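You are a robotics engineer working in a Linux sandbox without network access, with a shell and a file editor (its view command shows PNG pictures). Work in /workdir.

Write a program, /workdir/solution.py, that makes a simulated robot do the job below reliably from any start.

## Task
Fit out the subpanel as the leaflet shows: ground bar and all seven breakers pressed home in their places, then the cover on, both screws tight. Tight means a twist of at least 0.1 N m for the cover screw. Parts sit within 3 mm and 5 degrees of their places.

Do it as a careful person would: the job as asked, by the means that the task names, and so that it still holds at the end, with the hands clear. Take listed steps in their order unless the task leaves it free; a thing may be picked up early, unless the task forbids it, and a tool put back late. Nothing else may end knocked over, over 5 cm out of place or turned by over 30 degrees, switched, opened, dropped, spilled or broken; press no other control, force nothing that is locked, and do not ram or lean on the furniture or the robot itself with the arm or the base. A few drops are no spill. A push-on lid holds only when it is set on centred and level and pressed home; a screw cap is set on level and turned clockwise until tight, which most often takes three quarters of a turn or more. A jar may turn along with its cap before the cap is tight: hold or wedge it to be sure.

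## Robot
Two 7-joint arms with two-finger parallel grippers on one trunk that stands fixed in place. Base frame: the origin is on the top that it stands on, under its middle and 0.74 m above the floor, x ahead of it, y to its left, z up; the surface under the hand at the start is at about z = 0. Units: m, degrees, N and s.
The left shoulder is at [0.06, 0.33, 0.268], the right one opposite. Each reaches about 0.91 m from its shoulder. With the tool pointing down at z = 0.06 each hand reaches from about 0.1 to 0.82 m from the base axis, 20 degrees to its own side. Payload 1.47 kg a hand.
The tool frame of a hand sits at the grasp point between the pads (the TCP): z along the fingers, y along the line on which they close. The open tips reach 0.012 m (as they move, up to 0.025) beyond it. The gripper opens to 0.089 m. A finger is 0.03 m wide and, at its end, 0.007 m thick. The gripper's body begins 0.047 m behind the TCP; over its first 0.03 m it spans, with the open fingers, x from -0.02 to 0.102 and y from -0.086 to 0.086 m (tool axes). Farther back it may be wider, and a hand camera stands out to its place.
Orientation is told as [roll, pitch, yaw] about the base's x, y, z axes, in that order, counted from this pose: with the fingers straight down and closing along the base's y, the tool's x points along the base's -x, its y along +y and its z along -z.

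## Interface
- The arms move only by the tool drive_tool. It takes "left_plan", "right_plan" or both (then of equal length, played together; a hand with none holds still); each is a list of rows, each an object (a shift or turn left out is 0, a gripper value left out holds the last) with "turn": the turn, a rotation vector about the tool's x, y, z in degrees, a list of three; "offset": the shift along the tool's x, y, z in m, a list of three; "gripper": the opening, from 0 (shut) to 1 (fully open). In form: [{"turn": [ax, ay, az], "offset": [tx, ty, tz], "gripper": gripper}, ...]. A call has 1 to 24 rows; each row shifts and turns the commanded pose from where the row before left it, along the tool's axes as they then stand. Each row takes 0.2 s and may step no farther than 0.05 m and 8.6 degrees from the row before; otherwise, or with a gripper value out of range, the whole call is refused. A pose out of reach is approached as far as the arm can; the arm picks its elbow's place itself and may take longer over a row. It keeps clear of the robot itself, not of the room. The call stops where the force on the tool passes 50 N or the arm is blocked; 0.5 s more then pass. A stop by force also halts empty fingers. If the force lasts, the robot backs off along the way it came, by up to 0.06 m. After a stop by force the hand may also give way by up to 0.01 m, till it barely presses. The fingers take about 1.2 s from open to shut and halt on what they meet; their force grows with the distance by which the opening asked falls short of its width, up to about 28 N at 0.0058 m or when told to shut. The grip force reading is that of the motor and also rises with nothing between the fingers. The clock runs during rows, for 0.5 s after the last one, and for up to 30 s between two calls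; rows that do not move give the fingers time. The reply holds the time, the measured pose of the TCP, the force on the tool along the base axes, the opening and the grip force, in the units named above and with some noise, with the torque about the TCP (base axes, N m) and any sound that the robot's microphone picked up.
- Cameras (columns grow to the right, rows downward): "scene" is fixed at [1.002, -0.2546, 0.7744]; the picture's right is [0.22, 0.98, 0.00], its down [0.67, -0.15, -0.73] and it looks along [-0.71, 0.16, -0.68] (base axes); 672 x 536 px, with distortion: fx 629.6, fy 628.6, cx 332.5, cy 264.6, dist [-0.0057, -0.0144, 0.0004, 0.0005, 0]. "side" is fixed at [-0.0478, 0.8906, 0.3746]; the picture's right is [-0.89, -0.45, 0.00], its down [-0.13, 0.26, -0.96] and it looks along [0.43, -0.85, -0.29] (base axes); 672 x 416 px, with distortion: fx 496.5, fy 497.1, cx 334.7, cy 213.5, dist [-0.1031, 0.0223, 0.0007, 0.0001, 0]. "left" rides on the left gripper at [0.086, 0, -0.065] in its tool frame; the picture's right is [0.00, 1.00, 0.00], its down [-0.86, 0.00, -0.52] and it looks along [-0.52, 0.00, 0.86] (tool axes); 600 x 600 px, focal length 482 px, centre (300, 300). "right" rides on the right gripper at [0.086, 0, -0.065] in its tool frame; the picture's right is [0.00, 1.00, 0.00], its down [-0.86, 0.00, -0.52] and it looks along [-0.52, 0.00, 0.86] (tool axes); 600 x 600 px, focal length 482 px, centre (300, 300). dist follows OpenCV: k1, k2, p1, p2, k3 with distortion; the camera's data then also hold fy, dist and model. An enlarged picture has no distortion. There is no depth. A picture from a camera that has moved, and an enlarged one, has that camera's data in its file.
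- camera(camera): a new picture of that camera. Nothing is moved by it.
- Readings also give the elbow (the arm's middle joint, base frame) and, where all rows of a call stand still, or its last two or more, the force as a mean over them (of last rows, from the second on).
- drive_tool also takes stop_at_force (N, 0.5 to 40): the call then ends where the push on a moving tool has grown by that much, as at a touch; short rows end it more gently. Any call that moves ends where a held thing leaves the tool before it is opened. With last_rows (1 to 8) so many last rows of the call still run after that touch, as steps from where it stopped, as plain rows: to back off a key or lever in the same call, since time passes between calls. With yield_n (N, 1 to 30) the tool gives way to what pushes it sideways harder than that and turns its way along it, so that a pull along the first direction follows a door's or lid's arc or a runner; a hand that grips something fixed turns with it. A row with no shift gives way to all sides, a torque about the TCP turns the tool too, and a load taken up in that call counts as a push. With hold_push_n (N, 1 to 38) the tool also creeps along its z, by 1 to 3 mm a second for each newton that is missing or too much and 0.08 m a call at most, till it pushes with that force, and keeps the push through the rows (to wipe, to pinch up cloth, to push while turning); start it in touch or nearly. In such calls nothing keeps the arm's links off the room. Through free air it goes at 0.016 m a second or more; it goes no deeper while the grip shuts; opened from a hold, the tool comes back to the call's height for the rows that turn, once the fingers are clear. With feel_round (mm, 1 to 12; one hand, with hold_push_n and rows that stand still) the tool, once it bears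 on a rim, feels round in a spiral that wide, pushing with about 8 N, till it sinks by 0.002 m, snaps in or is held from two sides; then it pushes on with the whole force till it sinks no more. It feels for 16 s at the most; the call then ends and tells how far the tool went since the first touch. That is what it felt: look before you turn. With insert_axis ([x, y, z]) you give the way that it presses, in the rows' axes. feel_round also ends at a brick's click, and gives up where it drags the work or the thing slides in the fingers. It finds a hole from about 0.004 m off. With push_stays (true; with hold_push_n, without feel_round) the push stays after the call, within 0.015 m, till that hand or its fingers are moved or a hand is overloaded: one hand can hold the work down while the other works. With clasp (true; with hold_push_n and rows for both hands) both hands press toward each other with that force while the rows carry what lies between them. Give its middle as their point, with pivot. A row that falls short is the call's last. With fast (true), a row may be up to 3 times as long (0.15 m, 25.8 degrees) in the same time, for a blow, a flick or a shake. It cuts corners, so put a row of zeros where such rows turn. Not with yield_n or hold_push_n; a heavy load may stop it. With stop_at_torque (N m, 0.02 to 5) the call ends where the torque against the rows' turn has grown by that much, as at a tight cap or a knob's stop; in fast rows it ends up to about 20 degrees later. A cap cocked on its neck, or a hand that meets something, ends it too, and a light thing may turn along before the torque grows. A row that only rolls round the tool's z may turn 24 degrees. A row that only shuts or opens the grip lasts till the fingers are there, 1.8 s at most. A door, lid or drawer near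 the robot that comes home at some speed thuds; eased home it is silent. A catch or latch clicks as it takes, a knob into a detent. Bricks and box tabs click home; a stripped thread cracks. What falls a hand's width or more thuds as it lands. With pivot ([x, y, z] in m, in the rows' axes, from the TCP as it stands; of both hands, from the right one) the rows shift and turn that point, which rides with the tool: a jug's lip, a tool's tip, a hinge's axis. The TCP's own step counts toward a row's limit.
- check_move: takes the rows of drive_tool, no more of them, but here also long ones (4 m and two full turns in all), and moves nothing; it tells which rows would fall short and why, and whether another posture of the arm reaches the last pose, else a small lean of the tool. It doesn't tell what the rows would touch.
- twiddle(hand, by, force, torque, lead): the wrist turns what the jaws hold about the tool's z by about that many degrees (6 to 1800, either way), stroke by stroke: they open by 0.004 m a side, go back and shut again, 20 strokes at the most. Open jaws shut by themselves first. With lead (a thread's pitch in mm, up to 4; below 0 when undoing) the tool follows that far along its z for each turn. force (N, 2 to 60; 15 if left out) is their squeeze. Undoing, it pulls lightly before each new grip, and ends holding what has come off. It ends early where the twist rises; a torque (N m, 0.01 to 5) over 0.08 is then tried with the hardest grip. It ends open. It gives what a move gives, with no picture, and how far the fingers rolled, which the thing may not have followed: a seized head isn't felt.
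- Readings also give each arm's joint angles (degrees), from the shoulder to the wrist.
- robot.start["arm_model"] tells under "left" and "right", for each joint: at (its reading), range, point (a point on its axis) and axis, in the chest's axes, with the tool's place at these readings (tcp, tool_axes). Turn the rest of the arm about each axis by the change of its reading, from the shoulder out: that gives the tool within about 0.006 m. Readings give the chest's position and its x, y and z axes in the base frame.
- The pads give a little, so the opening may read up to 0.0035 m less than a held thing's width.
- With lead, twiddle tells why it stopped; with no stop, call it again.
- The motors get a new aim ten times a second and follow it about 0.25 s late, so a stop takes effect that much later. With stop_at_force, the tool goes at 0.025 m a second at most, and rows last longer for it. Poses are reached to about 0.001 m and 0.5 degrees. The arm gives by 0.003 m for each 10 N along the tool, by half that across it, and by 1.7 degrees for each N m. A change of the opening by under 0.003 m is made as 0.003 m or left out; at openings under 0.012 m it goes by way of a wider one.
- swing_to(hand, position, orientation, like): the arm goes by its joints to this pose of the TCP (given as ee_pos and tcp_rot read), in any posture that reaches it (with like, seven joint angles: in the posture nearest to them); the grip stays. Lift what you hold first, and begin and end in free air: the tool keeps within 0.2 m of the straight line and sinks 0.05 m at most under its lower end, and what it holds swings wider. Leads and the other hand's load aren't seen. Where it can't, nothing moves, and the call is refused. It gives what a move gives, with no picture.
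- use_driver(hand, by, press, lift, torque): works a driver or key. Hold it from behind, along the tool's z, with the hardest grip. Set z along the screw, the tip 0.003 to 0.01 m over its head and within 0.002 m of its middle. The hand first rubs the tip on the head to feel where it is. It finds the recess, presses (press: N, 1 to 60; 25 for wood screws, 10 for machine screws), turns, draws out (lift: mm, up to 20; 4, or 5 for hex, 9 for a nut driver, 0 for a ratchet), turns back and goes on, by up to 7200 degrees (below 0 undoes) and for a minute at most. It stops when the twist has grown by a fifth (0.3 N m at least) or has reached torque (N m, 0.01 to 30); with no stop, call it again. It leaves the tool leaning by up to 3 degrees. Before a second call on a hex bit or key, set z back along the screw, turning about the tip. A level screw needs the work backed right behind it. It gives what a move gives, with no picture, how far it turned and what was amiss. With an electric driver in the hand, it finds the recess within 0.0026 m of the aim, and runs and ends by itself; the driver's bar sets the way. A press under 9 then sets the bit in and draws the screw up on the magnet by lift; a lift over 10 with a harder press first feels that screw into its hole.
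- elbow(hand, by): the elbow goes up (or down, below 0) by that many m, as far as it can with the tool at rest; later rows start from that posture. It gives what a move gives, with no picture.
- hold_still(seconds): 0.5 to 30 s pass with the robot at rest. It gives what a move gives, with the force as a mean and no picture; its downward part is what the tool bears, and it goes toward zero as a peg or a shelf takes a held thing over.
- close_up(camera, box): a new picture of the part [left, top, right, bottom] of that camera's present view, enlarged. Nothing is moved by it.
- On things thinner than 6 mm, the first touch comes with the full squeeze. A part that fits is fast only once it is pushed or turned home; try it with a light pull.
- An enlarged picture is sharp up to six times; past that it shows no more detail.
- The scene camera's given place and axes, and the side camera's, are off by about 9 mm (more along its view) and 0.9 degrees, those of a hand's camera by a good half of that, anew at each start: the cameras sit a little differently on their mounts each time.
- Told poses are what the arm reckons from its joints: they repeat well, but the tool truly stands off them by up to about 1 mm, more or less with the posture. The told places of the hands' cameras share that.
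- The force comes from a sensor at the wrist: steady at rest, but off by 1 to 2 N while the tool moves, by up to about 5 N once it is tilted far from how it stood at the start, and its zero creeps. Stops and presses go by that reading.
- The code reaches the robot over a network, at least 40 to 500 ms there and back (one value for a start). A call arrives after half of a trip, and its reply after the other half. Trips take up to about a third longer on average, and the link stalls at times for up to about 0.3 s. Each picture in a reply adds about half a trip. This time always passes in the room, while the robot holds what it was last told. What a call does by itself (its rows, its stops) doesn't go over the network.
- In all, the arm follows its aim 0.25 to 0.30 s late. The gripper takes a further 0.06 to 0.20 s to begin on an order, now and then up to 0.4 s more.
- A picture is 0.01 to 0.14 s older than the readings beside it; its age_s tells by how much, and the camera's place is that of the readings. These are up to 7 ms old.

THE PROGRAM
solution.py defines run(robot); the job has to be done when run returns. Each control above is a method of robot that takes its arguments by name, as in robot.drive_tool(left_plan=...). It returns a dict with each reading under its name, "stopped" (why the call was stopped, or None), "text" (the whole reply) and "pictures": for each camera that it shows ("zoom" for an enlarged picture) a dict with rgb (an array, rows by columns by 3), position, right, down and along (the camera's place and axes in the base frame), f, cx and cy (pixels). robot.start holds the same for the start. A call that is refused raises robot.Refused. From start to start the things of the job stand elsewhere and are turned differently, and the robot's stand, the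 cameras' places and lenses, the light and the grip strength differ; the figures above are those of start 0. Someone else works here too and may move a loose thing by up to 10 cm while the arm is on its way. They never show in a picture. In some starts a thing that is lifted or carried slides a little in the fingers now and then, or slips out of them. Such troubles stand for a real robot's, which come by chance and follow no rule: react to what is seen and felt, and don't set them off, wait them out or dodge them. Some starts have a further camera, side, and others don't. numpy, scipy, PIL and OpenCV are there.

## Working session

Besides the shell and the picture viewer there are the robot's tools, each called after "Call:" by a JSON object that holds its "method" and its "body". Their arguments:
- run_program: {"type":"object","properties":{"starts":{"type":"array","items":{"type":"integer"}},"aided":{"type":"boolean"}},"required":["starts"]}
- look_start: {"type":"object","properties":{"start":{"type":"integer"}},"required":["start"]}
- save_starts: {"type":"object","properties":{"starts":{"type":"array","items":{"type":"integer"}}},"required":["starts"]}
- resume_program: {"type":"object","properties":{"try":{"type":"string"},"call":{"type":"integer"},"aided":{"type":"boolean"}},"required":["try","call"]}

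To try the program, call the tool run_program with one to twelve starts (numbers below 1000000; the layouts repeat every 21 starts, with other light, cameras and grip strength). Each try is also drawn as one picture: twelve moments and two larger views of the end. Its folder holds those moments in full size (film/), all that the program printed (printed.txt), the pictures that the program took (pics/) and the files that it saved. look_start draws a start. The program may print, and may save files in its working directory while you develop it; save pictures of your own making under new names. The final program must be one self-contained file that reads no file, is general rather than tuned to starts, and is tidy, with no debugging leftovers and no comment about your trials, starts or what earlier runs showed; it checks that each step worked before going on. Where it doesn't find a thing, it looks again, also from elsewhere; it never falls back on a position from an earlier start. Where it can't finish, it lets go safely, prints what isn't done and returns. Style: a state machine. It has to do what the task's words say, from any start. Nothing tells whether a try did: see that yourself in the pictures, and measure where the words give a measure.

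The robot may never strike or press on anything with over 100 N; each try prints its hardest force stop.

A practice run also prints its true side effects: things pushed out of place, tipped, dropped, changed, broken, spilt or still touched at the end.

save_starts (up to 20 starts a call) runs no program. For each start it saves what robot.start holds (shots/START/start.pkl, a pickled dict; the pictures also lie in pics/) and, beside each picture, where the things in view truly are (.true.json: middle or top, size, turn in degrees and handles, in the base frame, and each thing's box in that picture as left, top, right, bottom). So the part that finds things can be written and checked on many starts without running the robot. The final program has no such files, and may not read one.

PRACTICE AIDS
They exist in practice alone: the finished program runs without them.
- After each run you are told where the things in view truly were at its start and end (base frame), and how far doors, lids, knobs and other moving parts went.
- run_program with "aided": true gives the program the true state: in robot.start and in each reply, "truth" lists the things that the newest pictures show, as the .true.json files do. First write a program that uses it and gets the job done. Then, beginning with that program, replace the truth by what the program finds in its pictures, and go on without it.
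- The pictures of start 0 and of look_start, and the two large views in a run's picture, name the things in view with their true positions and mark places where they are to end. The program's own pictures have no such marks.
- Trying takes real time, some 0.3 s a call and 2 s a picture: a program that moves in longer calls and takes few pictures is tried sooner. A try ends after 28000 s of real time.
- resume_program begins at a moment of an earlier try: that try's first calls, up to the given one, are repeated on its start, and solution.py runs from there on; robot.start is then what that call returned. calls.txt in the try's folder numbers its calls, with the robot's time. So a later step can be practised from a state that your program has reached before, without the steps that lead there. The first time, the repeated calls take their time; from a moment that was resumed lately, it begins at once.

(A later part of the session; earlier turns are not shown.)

```bash
cd /workdir/dev/src; cat 60_job.py
```

```text
# ------------------------------------------------------------------------------------------------
# The job, as a state machine
# ------------------------------------------------------------------------------------------------

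class Step(NamedTuple):
    kind: str
    goal: str
    action: str             # the state that does it, once the part is held above its seat
    seat: np.ndarray        # in the panel's frame
    clear: float = 0.018    # the height above the seat at which the part touches nothing yet
    yaws: tuple = (0,)      # the turns in which it fits
    entry: np.ndarray = np.eye(4)       # how it is offered to the seat, if not straight
    holds: Holds = None     # the grasps for this step, if not the part's usual ones


def slot(number):
    return shift(0, 0.098 - (number - 1) * SLOT_PITCH, 0.012)


PIN_HEIGHT, BAR_LEAN, SCREW_LENGTH = 0.008, 16, 0.02
ANY_YAW = tuple(range(0, 360, 45))
SCREWS = list(zip(("near", "far"), BOSSES))
STEPS = [Step("bar", "ground bar on its holder", "seat_bar", shift(-0.062, 0, 0.030), 0.01, (0, 180),
              shift(z=PIN_HEIGHT) @ turn("y", BAR_LEAN)),
         Step("red", "red breaker in slots 1 and 2", "seat_breaker", slot(1.5)),
         *(Step(colour, f"{colour} breaker in slot {number}", "seat_breaker", slot(number))
           for number, colour in enumerate(("yellow", "yellow", "blue", "green", "yellow", "blue"), 3)),
         Step("cover", "cover on the box", "seat_cover", shift(z=RIM_HEIGHT), 0.03),
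         *(Step("screw", f"{which} screw in its hole", "seat_screw", shift(*at, 0.04), 0.028, ANY_YAW) for which, at in SCREWS),
         *(Step("driver", f"{which} screw tight", "find_tip", shift(*at, 0.06), 0.022, ANY_YAW) for which, at in SCREWS)]

ASIDE = [(0, 0), (0, 0), (0.8, 0), (-0.8, 0), (0, 0.8), (0, -0.8), (1.6, 0), (-1.6, 0),
         (1, 1), (-1, -1), (1, -1), (-1, 1), (2.4, 0), (-2.4, 0)]      # mm along the tool's x and y
HOLES = np.c_[BOSSES, (0, 0)]
STROKE, TWIST = 290, 0.2        # degrees that the wrist turns at a time, and N m at which a screw is tight for sure
WHOLE_BENCH = np.array([(0.1, -0.75), (0.62, 0.75)])
CLOSE_LOOKS = {"cover": (0.38, None, 0.16), "screw": (0.2, 0.09, 0.03), "driver": (0.28, None, 0.16)}     # distance, span, reach
STANDING = spread(1.5, 1.5, 1, 0.15, 0.15, 0.3)


class Job:
    """Each state is a method that does one step, checks it and gives the next state.

    find_panel -> survey -> calibrate -> choose
    choose -> inspect or (search ->) examine -> pick -> regrip ... -> carry -> seat_... -> check -> choose
    With the screwdriver: ... carry -> find_tip -> wind_back -> stroke ... -> check_twist -> choose,
    and at last ... carry -> put_back -> check_driver -> choose -> finish

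    regrip may lead to set_down, and a check to press_home, shift_cover or examine.
    A Setback in any state leads to recover, and too many of them within one step to give_up.
    """

    def __init__(self, robot):
        self.link = Link(robot)
        self.hands = [Worker(self.link, "left"), Worker(self.link, "right")]
        self.world = World([hand.arm.shoulder for hand in self.hands])
        for hand, partner in zip(self.hands, self.hands[::-1]):
            hand.world, hand.partner = self.world, partner
        self.fitters = []           # the hands that reach the panel
        self.steps = list(STEPS)
        self.resume = self.find_panel
        self.setbacks = self.handovers = self.touch_ups = 0
        self.due = 0                # the count of snaps at which the present part is home
        self.overview = self.target = self.clutter = self.handling = self.seating = self.last_seen = None
        self.let_go_at = self.correction = None
        self.bore, self.heights = None, []      # the present screw's axis, and the tip's height on it after each stroke
        self.misfit = np.eye(4)     # how the present part sits off its seat
        self.missed, self.mistaken = [], []     # grasps that were tried, and places where a part was thought to lie

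    def run(self):
        state = self.find_panel
        while state:
            try:
                state = state()
            except Setback as setback:
                print(f"Setback: {setback}.")
                self.setbacks += 1
                state = self.recover if self.setbacks <= 14 else self.give_up

    @property
    def step(self):
        return self.steps[0]

    @property
    def holder(self):
        return next((hand for hand in self.hands if hand.load), None)

    def view(self, target, away, hands, **options):
        """Bring one of these hands' cameras to a view of the target, from farther off if need be."""
        hand = view_of(hands, target, away, **options)
        if not hand:
            raise Setback("there is no place to look from")
        return hand

    # ---- Getting to know the bench

    def find_panel(self):
        world, shots, shape = self.world, [], SHAPES["panel"]
        blockers = Solids(world.blockers())
        for y in (0.2, -0.15, 0.0, 0.45, -0.45):
            hand = go_and_see([self.hands[y < 0]], (0.33 + 0.01 * (self.setbacks % 5), y, 0), 0.45)
            shots += [hand.look()] if hand else []
            for _, *middle, _ in match_outline(OUTLINES["panel"], shots, WHOLE_BENCH, blockers, 2) if hand else ():
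                away = {hand: np.linalg.norm(middle - hand.arm.shoulder[:2]) for hand in self.hands}
                self.fitters = [hand for hand in self.hands if away[hand] < max(0.66, min(away.values()) + MM)]
                shot = self.view((*middle, 0), 0.42, self.fitters).look()
                for _, x, y, yaw in match_outline(OUTLINES["panel"], [shot], middle + np.array([[-0.06], [0.06]]), blockers, 1):
                    T, share = max((panel_as_seen(shape.resting("+z", x, y, yaw + way), shot, world.blockers())
                                    for way in (0, 180)), key=lambda found: found[1])
                    if share > 0.75:
                        world.panel, self.resume = Thing("panel", shape.settled(T)), self.survey
                        return self.survey
        raise Setback("the panel is not in sight")

    def survey(self):
        world = self.world
        self.overview = self.overview or Survey(world, self.fitters, world.panel.middle + (0.15, 0, 0))
        behind = world.panel.middle[:2] + np.array([(0.09, -0.15), (0.32, 0.15)])
        while self.overview.extend():
            world.leaflet = None
            found = search("leaflet", self.overview.shots, behind, world.blockers())
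            world.leaflet = found[0] if found else None
        if world.leaflet is None:
            self.overview = None
            raise Setback("the leaflet is not in sight")
        self.resume = self.calibrate
        return self.calibrate

    def calibrate(self):
        world, panels = self.world, []
        for hand in self.fitters:
            hand.mount = CAMERA_MOUNT.copy()
            shots = views_of_panel(hand)
            T, share = world.panel.T, 0.0
            for _ in range(3):
                if len(shots) >= 3 and share < 0.9:
                    T, share = calibrate(hand, T, shots, world.blockers(without=world.panel))
            if share < 0.8:
                raise Setback(f"the {hand.name} camera could not be set by the panel")
            panels.append(T)
        world.panel.T = between(panels[0], panels[-1], 0.5)
        for kind in ("cover", *BREAKERS, "bar", "block", "screw"):
            self.take_stock(kind, self.overview.shots, world.work_area())
        self.resume = self.choose
        return self.choose

    def missing(self, kind):
        wanted = 1 if kind in ("block", "driver") else sum(step.kind == kind for step in self.steps)
        return wanted - len(self.world.all_of(kind))

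    def take_stock(self, kind, shots, area):
        """Add the things of this kind that the pictures show, as far as some are missing."""
        if self.missing(kind) > 0:
            self.world.loose += search(kind, shots, area, self.world.blockers() + self.mistaken, self.missing(kind))

    def confirm(self, thing, shot):
        """Whether the picture shows the thing about as it lay. If so, its pose is brought up to date."""
        others = self.world.blockers(without=thing)
        T, share = best_fit(thing.shape, thing.shape.lookalikes(thing.T), [shot], others)
        if share < LEAST_SHARE.get(thing.kind, 0.6):
            return False
        thing.T = T
        thing.settle([shot], others)
        return True

    def look_about(self, shot):
        """Bring what is known of the target's surroundings up to date."""
        world, near = self.world, self.target.middle
        neighbours = [thing for thing in world.loose if thing is not self.target and thing.kind not in ("screw", "block")
                      and np.linalg.norm(thing.middle - near) < 0.14]
        gone = [thing for thing in neighbours
                if shot.sees(apply(thing.T, corners_of(thing.shape.bounds)), Solids(world.blockers(without=thing))).mean() > 0.7
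                and not self.confirm(thing, shot)]
        world.loose = [thing for thing in world.loose if thing not in gone]
        for thing in gone:
            self.take_stock(thing.kind, [shot], thing.middle[:2] + [[-0.14], [0.14]])
        self.clutter = clutter_near(near, shot, world.blockers())

    # ---- Getting hold of a part

    def choose(self):
        """Take a part that has just been lost, or one that lies in the way, or else the handiest."""
        if not self.steps:
            return self.finish
        kind = self.step.kind
        things = self.world.all_of(kind)
        self.handling = Handling(self.step, self.hands, self.fitters)
        if self.holder:
            return self.regrip
        if not things or (self.missing(kind) > 0 and self.last_seen is not None):
            return self.search
        things = [thing for thing in things if self.world.over_panel(thing.middle)] or things
        self.target = min(things, key=lambda thing: min((plan.cost for plan in self.pick_plans(thing, [])), default=np.inf))
        return self.examine if self.setbacks or kind == "screw" else self.inspect

    def pick_plans(self, thing, clutter, makeshift=False):
        """The ways to pick the thing up; those like one that has failed come last."""
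        grasps = makeshift_grasps(thing.kind) if makeshift else self.handling.holds.final + self.handling.holds.others
        plans = [plan for hand in self.fitters for plan in ways_to_pick(hand, thing, grasps, clutter, self.handling)]
        return [plan._replace(cost=plan.cost + 1.5 * sum(distance(T, thing.T @ plan.grasp.G) < 0.012
                                                         and angle_between(T, thing.T @ plan.grasp.G) < 12
                                                         for T in self.missed)) for plan in plans]

    def search(self):
        """Look over the bench piece by piece, beginning where the part was last seen."""
        world, kind = self.world, self.step.kind
        if kind == "driver" and self.last_seen is None:
            self.last_seen = orange_spot(self.overview.shots, world.work_area(), Solids(world.blockers()))
        places, self.last_seen = world.patches(self.last_seen), None
        for place in places:
            shots = views_round(self.fitters, place, 0.45 if kind == "cover" else 0.33)
            thing = world.hunt(kind, shots, place, PATCH, more=self.mistaken).find() if shots else None
            found = [thing] if thing else search(kind, shots, place[:2] + [[-PATCH], [PATCH]],
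                                                 world.blockers() + self.mistaken) if shots else []
            if found:
                self.target = found[0]
                world.loose.append(self.target)
                return self.examine
        self.mistaken = []
        raise Setback(f"no {NAMES.get(kind, kind)} is in sight")

    def inspect(self):
        """One close look at a part that lies on the bench."""
        shot = self.view(self.target.middle, 0.36 if self.target.kind == "cover" else 0.23, self.fitters).look()
        if not self.confirm(self.target, shot):
            return self.examine
        self.look_about(shot)
        return self.pick

    def examine(self):
        """Close looks from several sides at a part that is small, or that may lie in any way."""
        thing, world = self.target, self.world
        away, span, reach = CLOSE_LOOKS.get(thing.kind, (0.23, None, 0.1))
        shots = views_round(self.fitters, thing.middle, away, span)
        found = world.hunt(thing.kind, shots, thing.middle, reach, without=thing).find() if shots else None
        if not found:
            world.loose.remove(thing)
            self.last_seen = thing.middle
            self.mistaken.append(thing.solid)
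            raise Setback(f"the {thing.name} is not where it was seen")
        thing.T, thing.trust = found.T, found.trust
        state = thing.kind in ("bar", *BREAKERS) and self.verdict(world.panel.T @ self.step.seat, 0.014, 8)
        if state:
            world.loose.remove(thing)
            return state
        self.look_about(shots[-1].hand.look())
        return self.pick

    def pick(self):
        thing, world = self.target, self.world
        plans = self.pick_plans(thing, self.clutter)
        if all(plan.cost > 9 for plan in plans):
            plans += self.pick_plans(thing, self.clutter, makeshift=True)
        _, hand, grasp, posture, _ = cheapest(plans, f"pick up the {thing.name}")
        self.missed.append(thing.T @ grasp.G)
        hand.grip(grasp.opening)
        hand.travel(posture)
        shot = hand.look_at(thing)
        if thing.kind == "screw":
            T = world.hunt(thing.kind, [shot], thing.middle, 0.02, without=thing).polish(thing.T, FLAT)
        else:
            T, share = fit(thing.shape, thing.T, [shot], others=world.blockers(without=thing))
            T = T if share > 0.45 else None
        if T is None or distance(T, thing.T) > 5 * MM or angle_between(T, thing.T) > 8:
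            raise Setback(f"the {thing.name} does not lie as it did")
        thing.T = T
        hand.close_in(above(T @ grasp.G, HOVER), T @ grasp.G)
        hand.close_on(thing, grasp)
        world.loose.remove(thing)
        if thing.kind == "driver" and self.steps[-1].action != "put_back":
            holds = Holds(thing.shape, [grasp], self.handling.holds.others)
            self.steps.append(Step("driver", "screwdriver back in its place", "put_back", inverse(world.panel.T) @ T, holds=holds))
        self.last_seen, self.handovers, self.touch_ups, self.due = thing.middle, 0, 0, self.link.snaps + 1
        hand.way_out = raised(hand.tool, HOVER + 0.02)
        hand.back_out()
        return self.regrip

    def regrip(self):
        """Pass the part from hand to hand until it is held as it has to be fitted."""
        giver, taker = self.holder, self.holder.partner
        thing = giver.load
        if thing.kind != self.step.kind:
< truncated lines 283-338 >
....panel.T if thing.kind == "cover" else self.panel_in([shot], thing)     # the cover hides it
        return panel @ self.seating.seat @ hand.grasp.G

    def carry(self):
        """Bring the part right above its seat."""
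        hand, step = self.holder, self.step
        self.seating = cheapest(ways_to_seat(hand, step, [hand.grasp]), f"reach the place of the {hand.load.name}")
        hand.travel(self.seating.posture)
        target = self.aim()
        hand.close_in(raised(target, APPROACH), raised(target, step.clear))
        return getattr(self, step.action)

    def thread(self, target, start, end, force, slack):
        """Feel the part into its seat, from `start` to `end` (mm from the seat, in the panel's axes).

        After a touch it is offered a little aside, most of all along the camera's view, where its place is least sure.
        Gives the tool's pose at the end.
        """
        hand = self.seating.hand
        for aside in ASIDE:
            over, down = (shift(*(self.world.panel.T[:3, :3] @ way + target[:3, :2] @ aside * (1, 1, 0)) * MM) @ target
                          for way in (start, end))
            hand.adjust(over)
            if hand.feel(down, force, 1.5 * MM) < slack * MM:
                return down
            if not hand.still_holds():
                break
        raise Setback(f"the {hand.load.name} does not go in")

    def release(self):
        """Let the part go at its seat. From here on, a setback leads to the check."""
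        hand = self.seating.hand
        checks = {"cover": self.check_cover, "screw": self.check_screw, "driver": self.check_driver}
        self.resume = checks.get(self.step.kind, self.check)
        self.let_go_at, self.last_seen = hand.tool, hand.held[:3, 3]
        hand.let_go()
        return self.resume

    def seat_breaker(self):
        self.thread(self.aim(), (0, 0, 17), (0, 0, 0), 5.0, 4.5)
        self.seating.hand.press(self.due)
        return self.release()

    def seat_bar(self):
        """Thread it onto its pins, leaning away from the wall, and let it slide down."""
        hand, up = self.seating.hand, turn("y", BAR_LEAN / 2)[:3, 2]
        target = self.aim()
        self.thread(target, 3 * up, -4.5 * up, 5.0, 3)
        if angle_between(self.aim(), target) > 2:
            raise Setback("the ground bar has caught on a pin")
        hand.grasp = hand.grasp._replace(play=4 * MM)
        return self.release()

    def sound(self):
        """Touch the cover beside the hole with the load's tip, as one picture doesn't tell how far away that is.

        Gives the seat's pose.
        """
        hand, target = self.seating.hand, self.aim()
        seat = target @ inverse(hand.grasp.G)
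        inward = shift(*self.world.panel.T[:3, 0] * -0.014 * np.sign(self.step.seat[0, 3]))
        beside_hole, touching = (inward @ raised(target, height) for height in (self.step.clear, COVER_HEIGHT - self.step.seat[2, 3]))
        hand.adjust(beside_hole, 1 * MM)
        hand.adjust(raised(touching, 6 * MM), 1 * MM)
        hand.feel(raised(touching, -7 * MM), 2.5, 1 * MM)
        early = hand.tool[2, 3] - touching[2, 3]
        hand.adjust(beside_hole, 2 * MM)
        if abs(early) > 5.5 * MM:
            raise Setback(f"the {hand.load.name} is not held as it seems")
        ray = hand.held[:3, 3] - (hand.tool @ hand.mount)[:3, 3]
        hand.held = shift(*-ray * early / ray[2]) @ hand.held
        return seat

    def seat_screw(self):
        """Feel it into its hole, and let it go from higher up, so that the fingers are clear when the thread takes it."""
        hand, seat = self.seating.hand, self.sound()
        self.resume = self.check_screw      # it may drop into the hole by itself
        entered = raised(self.thread(seat @ hand.grasp.G, (0, 0, 22), (0, 0, 9), 3.0, 5), 5.5 * MM)
        hand.adjust(entered, 1 * MM)
        hand.steady(entered, np.array([(0, 0, SCREW_LENGTH)]), 0.35 * MM)
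        return self.release()

    def seat_cover(self):
        target = self.aim()
        self.thread(target, (0, 0, 20), (0, 0, -1), 7.0, 4.5)
        self.seating.hand.steady(shift(z=self.seating.hand.tool[2, 3] - target[2, 3]) @ target, HOLES, 0.5 * MM)
        return self.release()

    def check_cover(self):
        """See whether its holes lie over the bores. If they are a little off, it is shifted on the rim."""
        thing, world = self.target, self.world
        seat = world.panel.T @ self.step.seat
        holes = apply(seat, HOLES)
        hand = self.view(seat[:3, 3], 0.34, [self.seating.hand], wanted=holes)
        thing.T, share = fit(thing.shape, seat, [hand.look()], radii=(16, *WIDE), others=[world.panel.solid])
        if share < 0.5 or hole_error(thing.T, seat) > 4 * MM:
            return self.look_closer(seat)
        shots = [hand.look(hole, 0.05) for hole in holes]
        thing.T = fit(thing.shape, thing.T, shots, radii=NEAR)[0]
        seat = self.panel_in(shots, thing) @ self.step.seat
        if hole_error(thing.T, seat) > (0.8 + 0.1 * self.touch_ups) * MM:
            self.correction = seat @ inverse(thing.T)
            return self.shift_cover
        self.misfit = inverse(seat) @ thing.T
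        return self.tick_off

    def shift_cover(self):
        """Take the cover by its knob just as it was let go, and move it over."""
        _, hand, grasp, posture, _ = self.seating
        self.touch_ups += 1
        hand.grip(grasp.opening)
        hand.travel(posture)
        hand.close_in(raised(self.let_go_at, APPROACH), self.let_go_at)
        off = (inverse(self.let_go_at) @ hand.tool)[:3, 3] * (1, 0, 1)      # across the knob, the fingers centre it
        end = self.correction @ self.let_go_at @ shift(*off)
        hand.close_on(self.target, grasp)
        hand.adjust(end, 2 * MM)
        hand.steady(end, HOLES, 0.45 * MM)
        return self.release()

    def reach_down(self, place, yaws, height, what):
        """The best plan to point straight down at a place, from this height above it. Its `seat` is the tool's pose there."""
        targets, plans = np.array([place @ turn("z", yaw) @ DOWN for yaw in yaws]), []
        for hand in self.fitters:
            postures, costs = hand.postures(raised(targets, height), hand.room(floor=0), targets)
            plans += [Plan(cost + 0.3 * q[6] ** 2, hand, None, q, target) for cost, target, q in zip(costs, targets, postures)]
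        return cheapest(plans, what)

    def press_home(self):
        """Press a part that lies on its seat with the shut fingers, clear of wall and toggle."""
        top = self.world.panel.T @ self.step.seat @ (shift(0.006, 0, 0.0175) if self.step.kind == "bar" else shift(0.014, 0, 0.060))
        self.resume, self.touch_ups = self.check, self.touch_ups + 1
        self.seating = self.reach_down(raised(top, tip_reach(0)), (0, 180), APPROACH, f"press the {self.target.name} home")
        _, hand, _, posture, target = self.seating
        hand.grip(0)
        hand.travel(posture)
        hand.close_in(raised(target, APPROACH), raised(target, 0.02))
        hand.feel(raised(target, -1 * MM), 4.0, 1.5 * MM)
        hand.press(self.due)
        hand.back_out()
        return self.check

    def check(self):
        """Look whether the part sits where it should."""
        hand, thing, step, world = self.seating.hand, self.target, self.step, self.world
        thing.T = world.panel.T @ step.seat
        hand.grip(0.05)
        if step.kind == "bar":
            self.view(thing.middle, 0.22, [hand])
        shot = hand.look()
        panel = self.panel_in([shot], thing)
        seat = panel @ step.seat
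        others = [(panel, world.panel.shape.boxes)]
        thing.T, share = fit(thing.shape, seat, [shot], spread(3, 3, 2, 2, 2, 3), others=others)
        seen = share + 0.3 * thing.shape.evidence(shot, thing.T, others) > 0.65
        return (seen and self.verdict(seat, 3 * MM, 4)) or self.look_closer(seat)

    def verdict(self, seat, height, angle):
        """The next state for a part that lies on its seat, within this height and angle. None if it doesn't."""
        thing, step = self.target, self.step
        off = min((inverse(seat @ turn("z", yaw)) @ thing.T for yaw in step.yaws), key=lambda T: angle_between(T, np.eye(4)))
        *aside, high = apply(off, thing.shape.middle) - thing.shape.middle
        if np.hypot(*aside) > 3 * MM or high > height or angle_between(off, np.eye(4)) > angle:
            return None
        if high < 2.5 * MM and (self.link.snaps >= self.due or self.touch_ups >= 2):
            return self.tick_off
        return self.press_home if self.touch_ups < 2 else None

    def look_closer(self, expected):
        """The part is not seen on its seat, so it counts as loose again."""
        self.target.T, self.resume = expected, self.choose
        self.world.loose.append(self.target)
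        raise Setback(f"the pictures don't show the {self.step.goal}")

    def height_of_screw(self, step):
        screw = Thing("screw", raised(self.world.panel.T @ step.seat, 3 * MM))
        shots = views_round(self.fitters, apply(screw.T, (0, 0, SCREW_LENGTH)), 0.2, 0.09)
        if not shots:
            raise Setback("there is no place to look from")
        return screw_height(shots, [(self.panel_in([shot], screw), self.world.panel.shape.boxes) for shot in shots], step.seat)

    def check_screw(self):
        if self.height_of_screw(self.step) is None:
            self.resume = self.choose
            raise Setback(f"the pictures don't show the {self.step.goal}")
        return self.tick_off

    def tick_off(self):
        step, panel = self.steps.pop(0), self.world.panel
        if step.kind not in ("screw", "driver"):
            panel.shape = panel.shape.joined(self.target.shape, step.seat @ self.misfit)
        print(f"Done: {step.goal}.")
        self.resume, self.setbacks, self.missed, self.mistaken, self.last_seen = self.choose, 0, [], [], None
        self.due, self.touch_ups, self.handovers, self.misfit = self.link.snaps + 1, 0, 0, np.eye(4)
        return self.choose

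    # ---- Working with the screwdriver

    def find_tip(self):
        """Find the tip's height by touch, and bring it over the screw."""
        hand = self.seating.hand
        hand.partner.park()
        self.bore, self.heights = self.sound(), []
        hand.adjust(hand.upright_at(self.bore, self.step.clear), 1 * MM)
        return self.wind_back

    def wind_back(self):
        """Lift the tip, wind the wrist back and aim anew: the handle gives a little in the fingers at each stroke."""
        hand, bore = self.seating.hand, self.bore
        low = self.heights[-1] + 6.5 * MM if self.heights else 0.014
        high = low + 0.018      # from here the camera sees the tip against the plain cover
        hand.adjust(hand.upright_at(bore, high), 2 * MM)
        hand.spin(bore, high, -hand.arm.handed * np.degrees(hand.q[6]) - STROKE / 2, 22, fast=True)
        shot = hand.look(hand.held[:3, 3], 0.04)
        T, share = fit(hand.load.shape, hand.held, [shot], spread(0.01, 0.01, 0.01, 0.7, 0.7, 0.01), hand.tool)
        hand.held = (T if share > 0.6 else hand.held) @ shift(*np.array(ASIDE[self.setbacks // 2]) * MM)
        hand.adjust(hand.upright_at(bore, low), 1 * MM)
        hand.steady(hand.upright_at(bore, low), np.zeros((1, 3)), 0.6 * MM)
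        return self.stroke

    def stroke(self):
        """Feel the tip into the recess and turn. The tip's height tells how the screw goes down."""
        hand, bore, heights = self.seating.hand, self.bore, self.heights
        if hand.feel(hand.upright_at(bore, -4 * MM), 3.0, 1 * MM) < 1.2 * MM:
            self.steps.insert(0, next(step for step in STEPS if step.kind == "screw" and distance(step.seat, self.step.seat) < 0.03))
            raise Setback("the screw is not in its hole")
        stopped = self.drive_screw(STROKE, 8)
        heights.append(hand.held[2, 3] - bore[2, 3])
        if stopped:
            return self.check_twist
        if len(heights) > 2 and heights[-3] - heights[-1] < 0.7 * MM:
            raise Setback("the screw does not go down")
        return self.wind_back

    def drive_screw(self, degrees, step):
        """Press and turn. Gives whether the twist has ended the turn."""
        hand = self.seating.hand
        stopped = hand.spin(self.bore, hand.held[2, 3] - self.bore[2, 3], degrees, step, hold_push_n=10.0, stop_at_torque=TWIST)
        if stopped and "torque" not in stopped:
            raise Setback(f"the screwdriver was stopped: {stopped}")
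        return bool(stopped)

    def check_twist(self):
        """The screw is tight if it is down on the cover and bears the twist once more."""
        if not self.drive_screw(20, 2):
            return self.wind_back
        if abs(self.heights[-1]) > 2 * MM:
            raise Setback("the screw is tight, but it does not seem to be down")
        self.seating.hand.back_out()
        return self.tick_off

    def put_back(self):
        hand, target = self.seating.hand, self.aim()
        hand.adjust(raised(target, 8 * MM), 1 * MM)
        if hand.feel(raised(target, -1 * MM), 2.5, 1 * MM) > 7 * MM:
            raise Setback("something lies in the screwdriver's place")
        return self.release()

    def check_driver(self):
        thing = self.target
        thing.T = self.world.panel.T @ self.step.seat
        if not self.confirm(thing, self.view(thing.middle, 0.28, self.fitters).look()):
            return self.look_closer(thing.T)
        self.world.loose.append(thing)
        return self.tick_off

    # ---- Ending, and what to do after a setback

    def finish(self):
        for hand in self.hands:
            hand.park()
        print("The subpanel is fitted out.")

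    def recover(self):
        """Get the hands out of close quarters, and find out what they still hold."""
        for hand in self.hands:
            if hand.load and not hand.still_holds():
                self.last_seen = hand.held[:3, 3]
                hand.load = hand.grasp = None
        if all(hand.load for hand in self.hands):
            next(hand for hand in self.hands if hand.way_out is not None).let_go()
        for hand in self.hands:
            hand.back_out()
        return self.regrip if self.holder else self.resume

    def give_up(self):
        """Put down what is still held, clear the hands and tell what is left to do."""
        with contextlib.suppress(Setback):
            self.recover()
            if self.holder:
                self.set_down()
        for hand in self.hands:
            with contextlib.suppress(Setback):
                if hand.load:
                    hand.way_out = hand.tool
                    hand.feel(raised(hand.tool, -hand.tool[2, 3]), 3.0)
                    hand.let_go()
                hand.park()
        for step in self.steps:
            print(f"Not done: {step.goal}.")


def hole_error(T, seat):
    return np.abs(apply(inverse(seat) @ T, HOLES) - HOLES)[:, :2].max()


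def run(robot):
    Job(robot).run()
```

```bash
cd /workdir/dev/src; sed -n 278,342p 60_job.py; cat 45_world.py 48_grasps.py
```

```text
    def regrip(self):
        """Pass the part from hand to hand until it is held as it has to be fitted."""
        giver, taker = self.holder, self.holder.partner
        thing = giver.load
        if thing.kind != self.step.kind:
            return self.set_down
        if giver in self.fitters:
            if not giver.measure_grasp():
                return self.set_down
            if self.handling.holds.is_final(giver.grasp) and ways_to_seat(giver, self.step, [giver.grasp]):
                return self.carry
        grasps, _ = self.handling.onward(giver, giver.grasp)
        if not grasps or self.handovers > 6:
            return self.set_down
        self.handovers += 1
        posture, plan = plan_meeting(giver, taker, grasps)
        grasp, planned = plan.grasp, giver.grasp.G
        taker.grip(grasp.opening)
        giver.travel(posture)
        taker.travel(plan.posture, meeting=True)
        if not [viewer for viewer in (giver, taker) if viewer in self.fitters and giver.measure_grasp(viewer)]:
            return self.set_down
        if angle_between(planned, giver.grasp.G) > 15 or not beside(giver.grasp, [grasp], 1 * MM):
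            return self.regrip
        taker.close_in(giver.held @ grasp.G @ shift(z=-HOVER), giver.held @ grasp.G)
        taker.close_on(thing, grasp)
        taker.way_out, giver.way_out = None, giver.tool @ shift(z=-HOVER)
        giver.let_go()
        return self.regrip

    def set_down(self):
        """Lay the load down in the open, where it can be picked up in a better way."""
        hand = self.holder
        thing = hand.load
        for target, posture in places_to_set_down(hand)[:6]:
            hand.travel(posture)
            place = apply(target @ inverse(hand.grasp.G), thing.shape.middle)
            litter = clutter_near(place, hand.look(), self.world.blockers() + [(hand.held, thing.shape.boxes)])
            if Solids([(np.eye(4), litter)]).gap_to_points(place) > thing.shape.radius + 0.025:
                hand.way_out = raised(target, HOVER + 0.02)
                hand.feel(raised(target, 4 * MM))
                hand.feel(raised(target, -1 * MM), 2.0, 1 * MM)
                self.world.loose.append(hand.let_go())
                thing.T, self.last_seen = thing.shape.settled(thing.T), place
                return self.choose
        raise Setback(f"there is no room to set the {thing.name} down")

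    # ---- Fitting a part

    def panel_in(self, shots, thing):
        """The panel's pose as these pictures show it. Errors of arm and camera are then the same for the thing."""
        panel = self.world.panel
        return fit(panel.shape, panel.T, shots, STANDING, radii=NEAR, others=[thing.solid])[0]

    def aim(self):
        """Look at the load and at its seat. Gives the tool's pose that seats it."""
        hand = self.seating.hand
        thing, shot = hand.load, hand.measure_grasp()
        if not shot or not self.handling.holds.is_final(hand.grasp):
            raise Setback(f"the {thing.name} has shifted in the {hand.name} hand")
        panel = self.world.panel.T if thing.kind == "cover" else self.panel_in([shot], thing)     # the cover hides it
        return panel @ self.seating.seat @ hand.grasp.G

    def carry(self):
        """Bring the part right above its seat."""


# ------------------------------------------------------------------------------------------------
# What is known of the bench
# ------------------------------------------------------------------------------------------------

def column(radius, low, high):
    """Three boxes that enclose an upright cylinder (mm)."""
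    return np.array([box_mm(-a * radius, a * radius, -b * radius, b * radius, low, high)
                     for a, b in ((1, 0.5), (0.5, 1), (0.87, 0.87))])


def slab(height):
    return np.eye(4), [box_mm(-400, 1100, -1400, 1400, -100, height / MM)]


TRUNK = [(np.eye(4), np.vstack([column(50, 0, 75), [box_mm(-110, 85, -30, 30, 70, 125)]])),
         (shift(z=0.1) @ turn("y", -12), column(26, 0, 900))]
ARM_BASE = np.vstack([column(64, 0, 15), column(52, 0, 150), column(44, 150, 340), [box_mm(-105, 0, -35, 35, 0, 75)]])
SHOULDER = column(105, 160, 380)
PATCH = 0.16        # half the width of what is searched at a time


class World:
    def __init__(self, shoulders):
        self.robot = TRUNK + [(shift(*shoulder[:2]), ARM_BASE) for shoulder in shoulders]
        self.panel = self.leaflet = None
        self.loose = []

    def things(self):
        return [thing for thing in (self.panel, self.leaflet) if thing] + self.loose

    def all_of(self, kind):
        return [thing for thing in self.loose if thing.kind == kind]

    def work_area(self):
        y = self.panel.T[1, 3]
        return np.array([(-0.04, y - 0.5), (0.71, y + 0.55)])

    def over_panel(self, place):
        return (np.abs(apply(inverse(self.panel.T), place)[:2]) < (0.086, 0.139)).all()

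    def hazard(self, places):
        """From 0 to 1: how likely a thing that slips at these places is to bounce off the bench or into the neighbouring work."""
        inland = ((0.39, 0.55) - np.abs(places[..., :2] - self.panel.T[:2, 3] + (0, 0.05))).min(-1)
        return np.exp(-(np.maximum(inland, 0) / (0.03 + 0.4 * places[..., 2])) ** 2)

    def patches(self, first):
        """The middles of patches that cover the work area, beginning at `first` or else at the panel."""
        low, high = self.work_area() + [[0.13], [-0.13]]
        grid = [np.array((x, y, 0.02)) for x in np.linspace(low[0], high[0], 3) for y in np.linspace(low[1], high[1], 4)]
        first = np.r_[(self.panel.middle if first is None else first)[:2], 0.02]
        return [first] + sorted(grid, key=lambda place: np.linalg.norm(place - first))

    def blockers(self, without=None):
        """What may stand between a camera and the bench."""
        return self.robot + [thing.solid for thing in self.things() if thing is not without]

    def hunt(self, kind, shots, place, reach, without=None, more=()):
        """A search of these pictures for a thing that lies within reach of the place."""
        things = [thing.solid for thing in self.things() if thing is not without]
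        return Hunt(kind, shots, place[:2] + [[-reach], [reach]], self.robot, things + list(more))

    def keep_out(self):
        """Space that belongs to the neighbouring work, or that has not been looked at yet."""
        if self.leaflet is None:
            return [box_mm(0, 1100, -1400, 1400, 0, 150), box_mm(470, 1100, -1400, 1400, 0, 270)]
        y = self.panel.T[1, 3] / MM
        return [box_mm(730, 1100, -1400, y + 280, 0, 250), box_mm(130, 730, -1400, y - 530, 0, 150),
                box_mm(500, 730, -1400, y - 480, 0, 270)]

    def obstacles(self, without=None):
        return [(np.eye(4), self.keep_out())] + self.blockers(without)



# ------------------------------------------------------------------------------------------------
# The ways to hold each part
# ------------------------------------------------------------------------------------------------

class Grasp(NamedTuple):
    G: np.ndarray           # the tool's pose in the thing's frame
    width: float
    cost: float = 0.0
    play: float = 0.014     # by how much the fingers open beyond the width
    slack: float = 0.004    # by how much a good hold may differ from the width

    @property
    def opening(self):
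        return min(self.width + self.play, OPEN)


def pinches(closing, width, centre, approaches, depths, cost=0.0, aside=0.0):
    """Grasps across an axis, in mm and degrees, with the camera on either side.

    The `approaches` are turns about that axis, counted from straight down (from y, if it is z).
    The tips end `depths` past the centre and `aside` from it. A shallower hold costs more.
    """
    y, first = np.eye(3)["xyz".index(closing)], np.array((0, 1, 0) if closing == "z" else (0, 0, -1))
    grasps = []
    for angle, depth in itertools.product(approaches, depths):
        z = turn(closing, angle)[:3, :3] @ first
        x = np.cross(y, z)
        G = pose(np.array([x, y, z]).T, (np.array(centre) + depth * z + aside * x) * MM - tip_reach(width * MM) * z)
        grasps += [Grasp(G @ turn("z", way), width * MM, cost + 0.3 * depths.index(depth)) for way in (0, 180)]
    return grasps


def breaker_grasps(shape):
    """Final: by the ends of the cap, tips on the shoulders and clear of the slot before."""
    thickness = np.ptp(shape.bounds[:, 1]) / MM
    final = pinches("x", 40, (0, -3.5, 45.2), [0], [0])
    sideways = [angle + lean for angle in (90, 270) for lean in (0, -15, 15, -30, 30, -45, 45)]
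    upright = [angle + lean for angle in (0, 180) for lean in (0, -15, 15, -30, 30)]
    others = (pinches("x", 74, (0, 0, 23), [0, 180] + sideways, [2, -3, -thickness / 4 - 2])
              + pinches("y", thickness, (0, 0, 23), range(0, 360, 30), [0, -10])
              + pinches("z", 59.8, (14, 0, 29.9), [0, 180], [2, -3], 1.0)
              + [grasp for x in (-37, 37) for grasp in pinches("z", 45, (x, 0, 22.5), upright, [2, -3], 2.0)])
    return final, others


LEANS = ((0, 5), (15, 6), (30, 2.5), (44, 0))       # degrees, and by how many mm the fingers then reach past the place


def low_pinches(lying, place, yaws, width, cost, slack=0.004, leans=LEANS):
    """Grasps for a tight spot: the lowest corners of the leaning fingers take a lying thing at `place` (mm)."""
    grasps = []
    for yaw, (lean, aside), way in itertools.product(yaws, leans, (0, 180)):
        T = (shift(place[0] * MM, place[1] * MM, 1.2 * MM) @ turn("z", yaw) @ shift(x=aside * MM) @ turn("y", lean)
             @ shift(x=-15 * MM, z=tip_reach(width * MM)) @ turn("z", way) @ DOWN)
        grasps.append(Grasp(inverse(lying) @ T, width * MM, cost, slack=slack))
    return grasps


def bar_grasps(shape):
    """Final: by its top alone, since the fingers are too thick to follow it down beside the panel's wall."""
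    final = pinches("x", 12, (0, 0, 8.5), [0], [0])
    others = pinches("x", 12, (0, 0, 8), [90, 270], [-33], 1.0) + pinches("z", 16, (0, 0, 8), [0, 180], [-33], 1.0)
    for y in (0, -20, 20, -38, 38):
        others += pinches("x", 12, (0, y, 8), [0, 180], [6], abs(y) / 70)
        others += pinches("z", 16, (0, y, 8), [90, 270], [4.3], abs(y) / 70)
    for (up, width), end in itertools.product((("+z", 12), ("-z", 12), ("+x", 16), ("-x", 16)), (-1, 1)):
        others += low_pinches(shape.resting(up), (0, 47 * end), [90 * end], width, 3.0)
    return final, others


def screw_grasps(shape):
    """It is picked by the head with the shank standing out, taken by the shank, then by the head from behind.

    All three close the same way, since a head that is taken askew stays askew.
    """
    final = pinches("y", 10.5, (0, 0, 15), [0], [0])
    others = pinches("y", 5.2, (0, 0, 10), [180], [0])
    for lean in (0, 10, 20):
        others += pinches("y", 10.5, (0, 0, 22), [-81.3 - lean], [4.5, 3.6, 2.7], lean / 20, -10.5)
    lying = shape.resting("+z")
    for place, yaws, width, cost in (((10, 0), (0, 180), 10.5, 1.0), ((-3, 0), (0, 180), 5.2, 1.5),
                                     ((0, 0), (90, 270), 24, 1.5), ((4, 0), (-25, 25, 155, 205), 18, 3.0)):
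        others += low_pinches(lying, place, yaws, width, cost, max(width - 3, 3) * MM)
    for askew in (30, 45, 60, 75):
        width = 24 * np.sin(np.radians(askew)) + 8.2 * np.cos(np.radians(askew))
        others += low_pinches(lying, (0, 0), (askew, -askew, 180 + askew, 180 - askew), width, 2.5, (width - 3) * MM, ((0, 13), (8, 10)))
    return final, others


def driver_grasps():
    """Final: from behind. Before that, across its handle; in a tight spot at a slant, or by its shaft."""
    others = []
    for z, width, cost in ((139, 32, 0.0), (176, 32, 0.0), (188, 32, 1.0), (73, 6, 2.5), (55, 6, 4.0)):
        across = (pinches("y", width, (0, 0, z), [-86.4], [16, 9, 5], cost)
                  + pinches("y", width, (0, 0, z), [-71, -101], [4], cost + 0.7)
                  + pinches("y", width, (0, 0, z), [-46, -58, -114, -126], [0.7], cost + 1.0))
        others += [grasp._replace(G=turn("z", roll) @ grasp.G) for grasp in across for roll in (0, -9, 9, -16, 16, 180)]
    return pinches("y", 32, (0, 0, 161), [0], [0]), others


@functools.cache
def makeshift_grasps(kind):
    """For a part that has come to lie in a tight spot: any hold by a good bit of the pads, from any side."""
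    boxes, dice = SHAPES[kind].boxes, np.random.default_rng(0)
    zones = [(0, boxes[0]), (2, boxes[0])] if kind == "bar" else []      # closing axis, and the box that is pinched
    if kind in BREAKERS:
        zones = [(0, boxes[0]), (0, boxes[1]), (1, boxes[0]), (1, boxes[1]), (2, boxes[0]),
                 (2, boxes[1] * [(1, 1, 0), (1, 1, 1)])]
    pad = np.mgrid[-14:15:2, 0:1, -19:0:2].reshape(3, -1).T * MM
    grasps = []
    for axis, box in zones:
        width, rims = box[1, axis] - box[0, axis], box + [[-0.012], [0.012]]
        rims[:, axis] = box[:, axis].mean()
        for grasp in pinches("xyz"[axis], width / MM, (0, 0, 0), dice.uniform(0, 360, 7000 // len(zones)), [0]):
            G = shift(*dice.uniform(*rims)) @ grasp.G
            touched = apply(G, pad + (0, 0, tip_reach(width)))
            touched = touched[((touched > box[0]) & (touched < box[1])).all(1)]
            if len(touched) >= 10:
                lever = np.linalg.norm(touched.mean(0) - boxes[0].mean(0))
                grasps.append(Grasp(G, width, 3 + 40 * lever + 30 / len(touched)))
    return grasps


DRAWN_BACK = np.array([shift(z=-z) for z in (0, 0.012, 0.025, 0.045)])


class Holds:
    """A part's grasps: the `final` ones in which it can be fitted, and the `others`."""

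    def __init__(self, shape, final, others=(), depths=(-0.005, 0.004), skew=12):
        own = Solids([(np.eye(4), shape.boxes)])
        self.final, self.depths, self.skew = final, depths, skew
        self.others = [grasp for grasp in others
                       if own.gap_to_boxes(grasp.G @ DRAWN_BACK, hand_boxes(grasp.width + 2 * MM)).min() > 0]

    def is_final(self, grasp):
        """Whether this is a final grasp, even if it is deeper by as much as `depths` allow or turned by `skew`."""
        tips = shift(z=tip_reach(grasp.width))
        offsets = [inverse(final.G @ tips) @ grasp.G @ tips for final in self.final]
        return any(np.hypot(*T[:2, 3]) < 7 * MM and self.depths[0] < T[2, 3] < self.depths[1]
                   and angle_between(T, np.eye(4)) < self.skew for T in offsets)


def beside(held, grasps, gap=3 * MM):
    """Those grasps that the other hand can take while one holds, and that let that one draw back."""
    staying = Solids([(held.G, hand_boxes(held.width))])
    leaving = Solids([(held.G @ back, hand_boxes(held.opening)) for back in DRAWN_BACK])
    free = []
    for (width, opening), alike in itertools.groupby(grasps, lambda grasp: (grasp.width, grasp.opening)):
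        alike = list(alike)
        poses = np.array([grasp.G for grasp in alike])
        coming = staying.gap_to_boxes((poses[:, None] @ DRAWN_BACK).reshape(-1, 4, 4), hand_boxes(opening), 2 * gap)
        gaps = np.hstack([coming.reshape(len(alike), -1), leaving.gap_to_boxes(poses, hand_boxes(width), 2 * gap)])
        free += itertools.compress(alike, gaps.min(1) > gap)
    return free


HOLDS = {colour: Holds(SHAPES[colour], *breaker_grasps(SHAPES[colour]), (-0.009, 0.004)) for colour in BREAKERS}
HOLDS["bar"] = Holds(SHAPES["bar"], *bar_grasps(SHAPES["bar"]))
HOLDS["screw"] = Holds(SHAPES["screw"], *screw_grasps(SHAPES["screw"]))
HOLDS["driver"] = Holds(SHAPES["driver"], *driver_grasps(), (-0.01, 0.012), 6)
HOLDS["cover"] = Holds(SHAPES["cover"], [grasp for lean in (0, -15, 15, -30, 30) for grasp in pinches(
    "x", 13.5, (45, 0, 7.5 + 13 * np.sin(np.radians(abs(lean)))), [lean], [0], abs(lean) / 15)], depths=(-0.009, 0.004))
```

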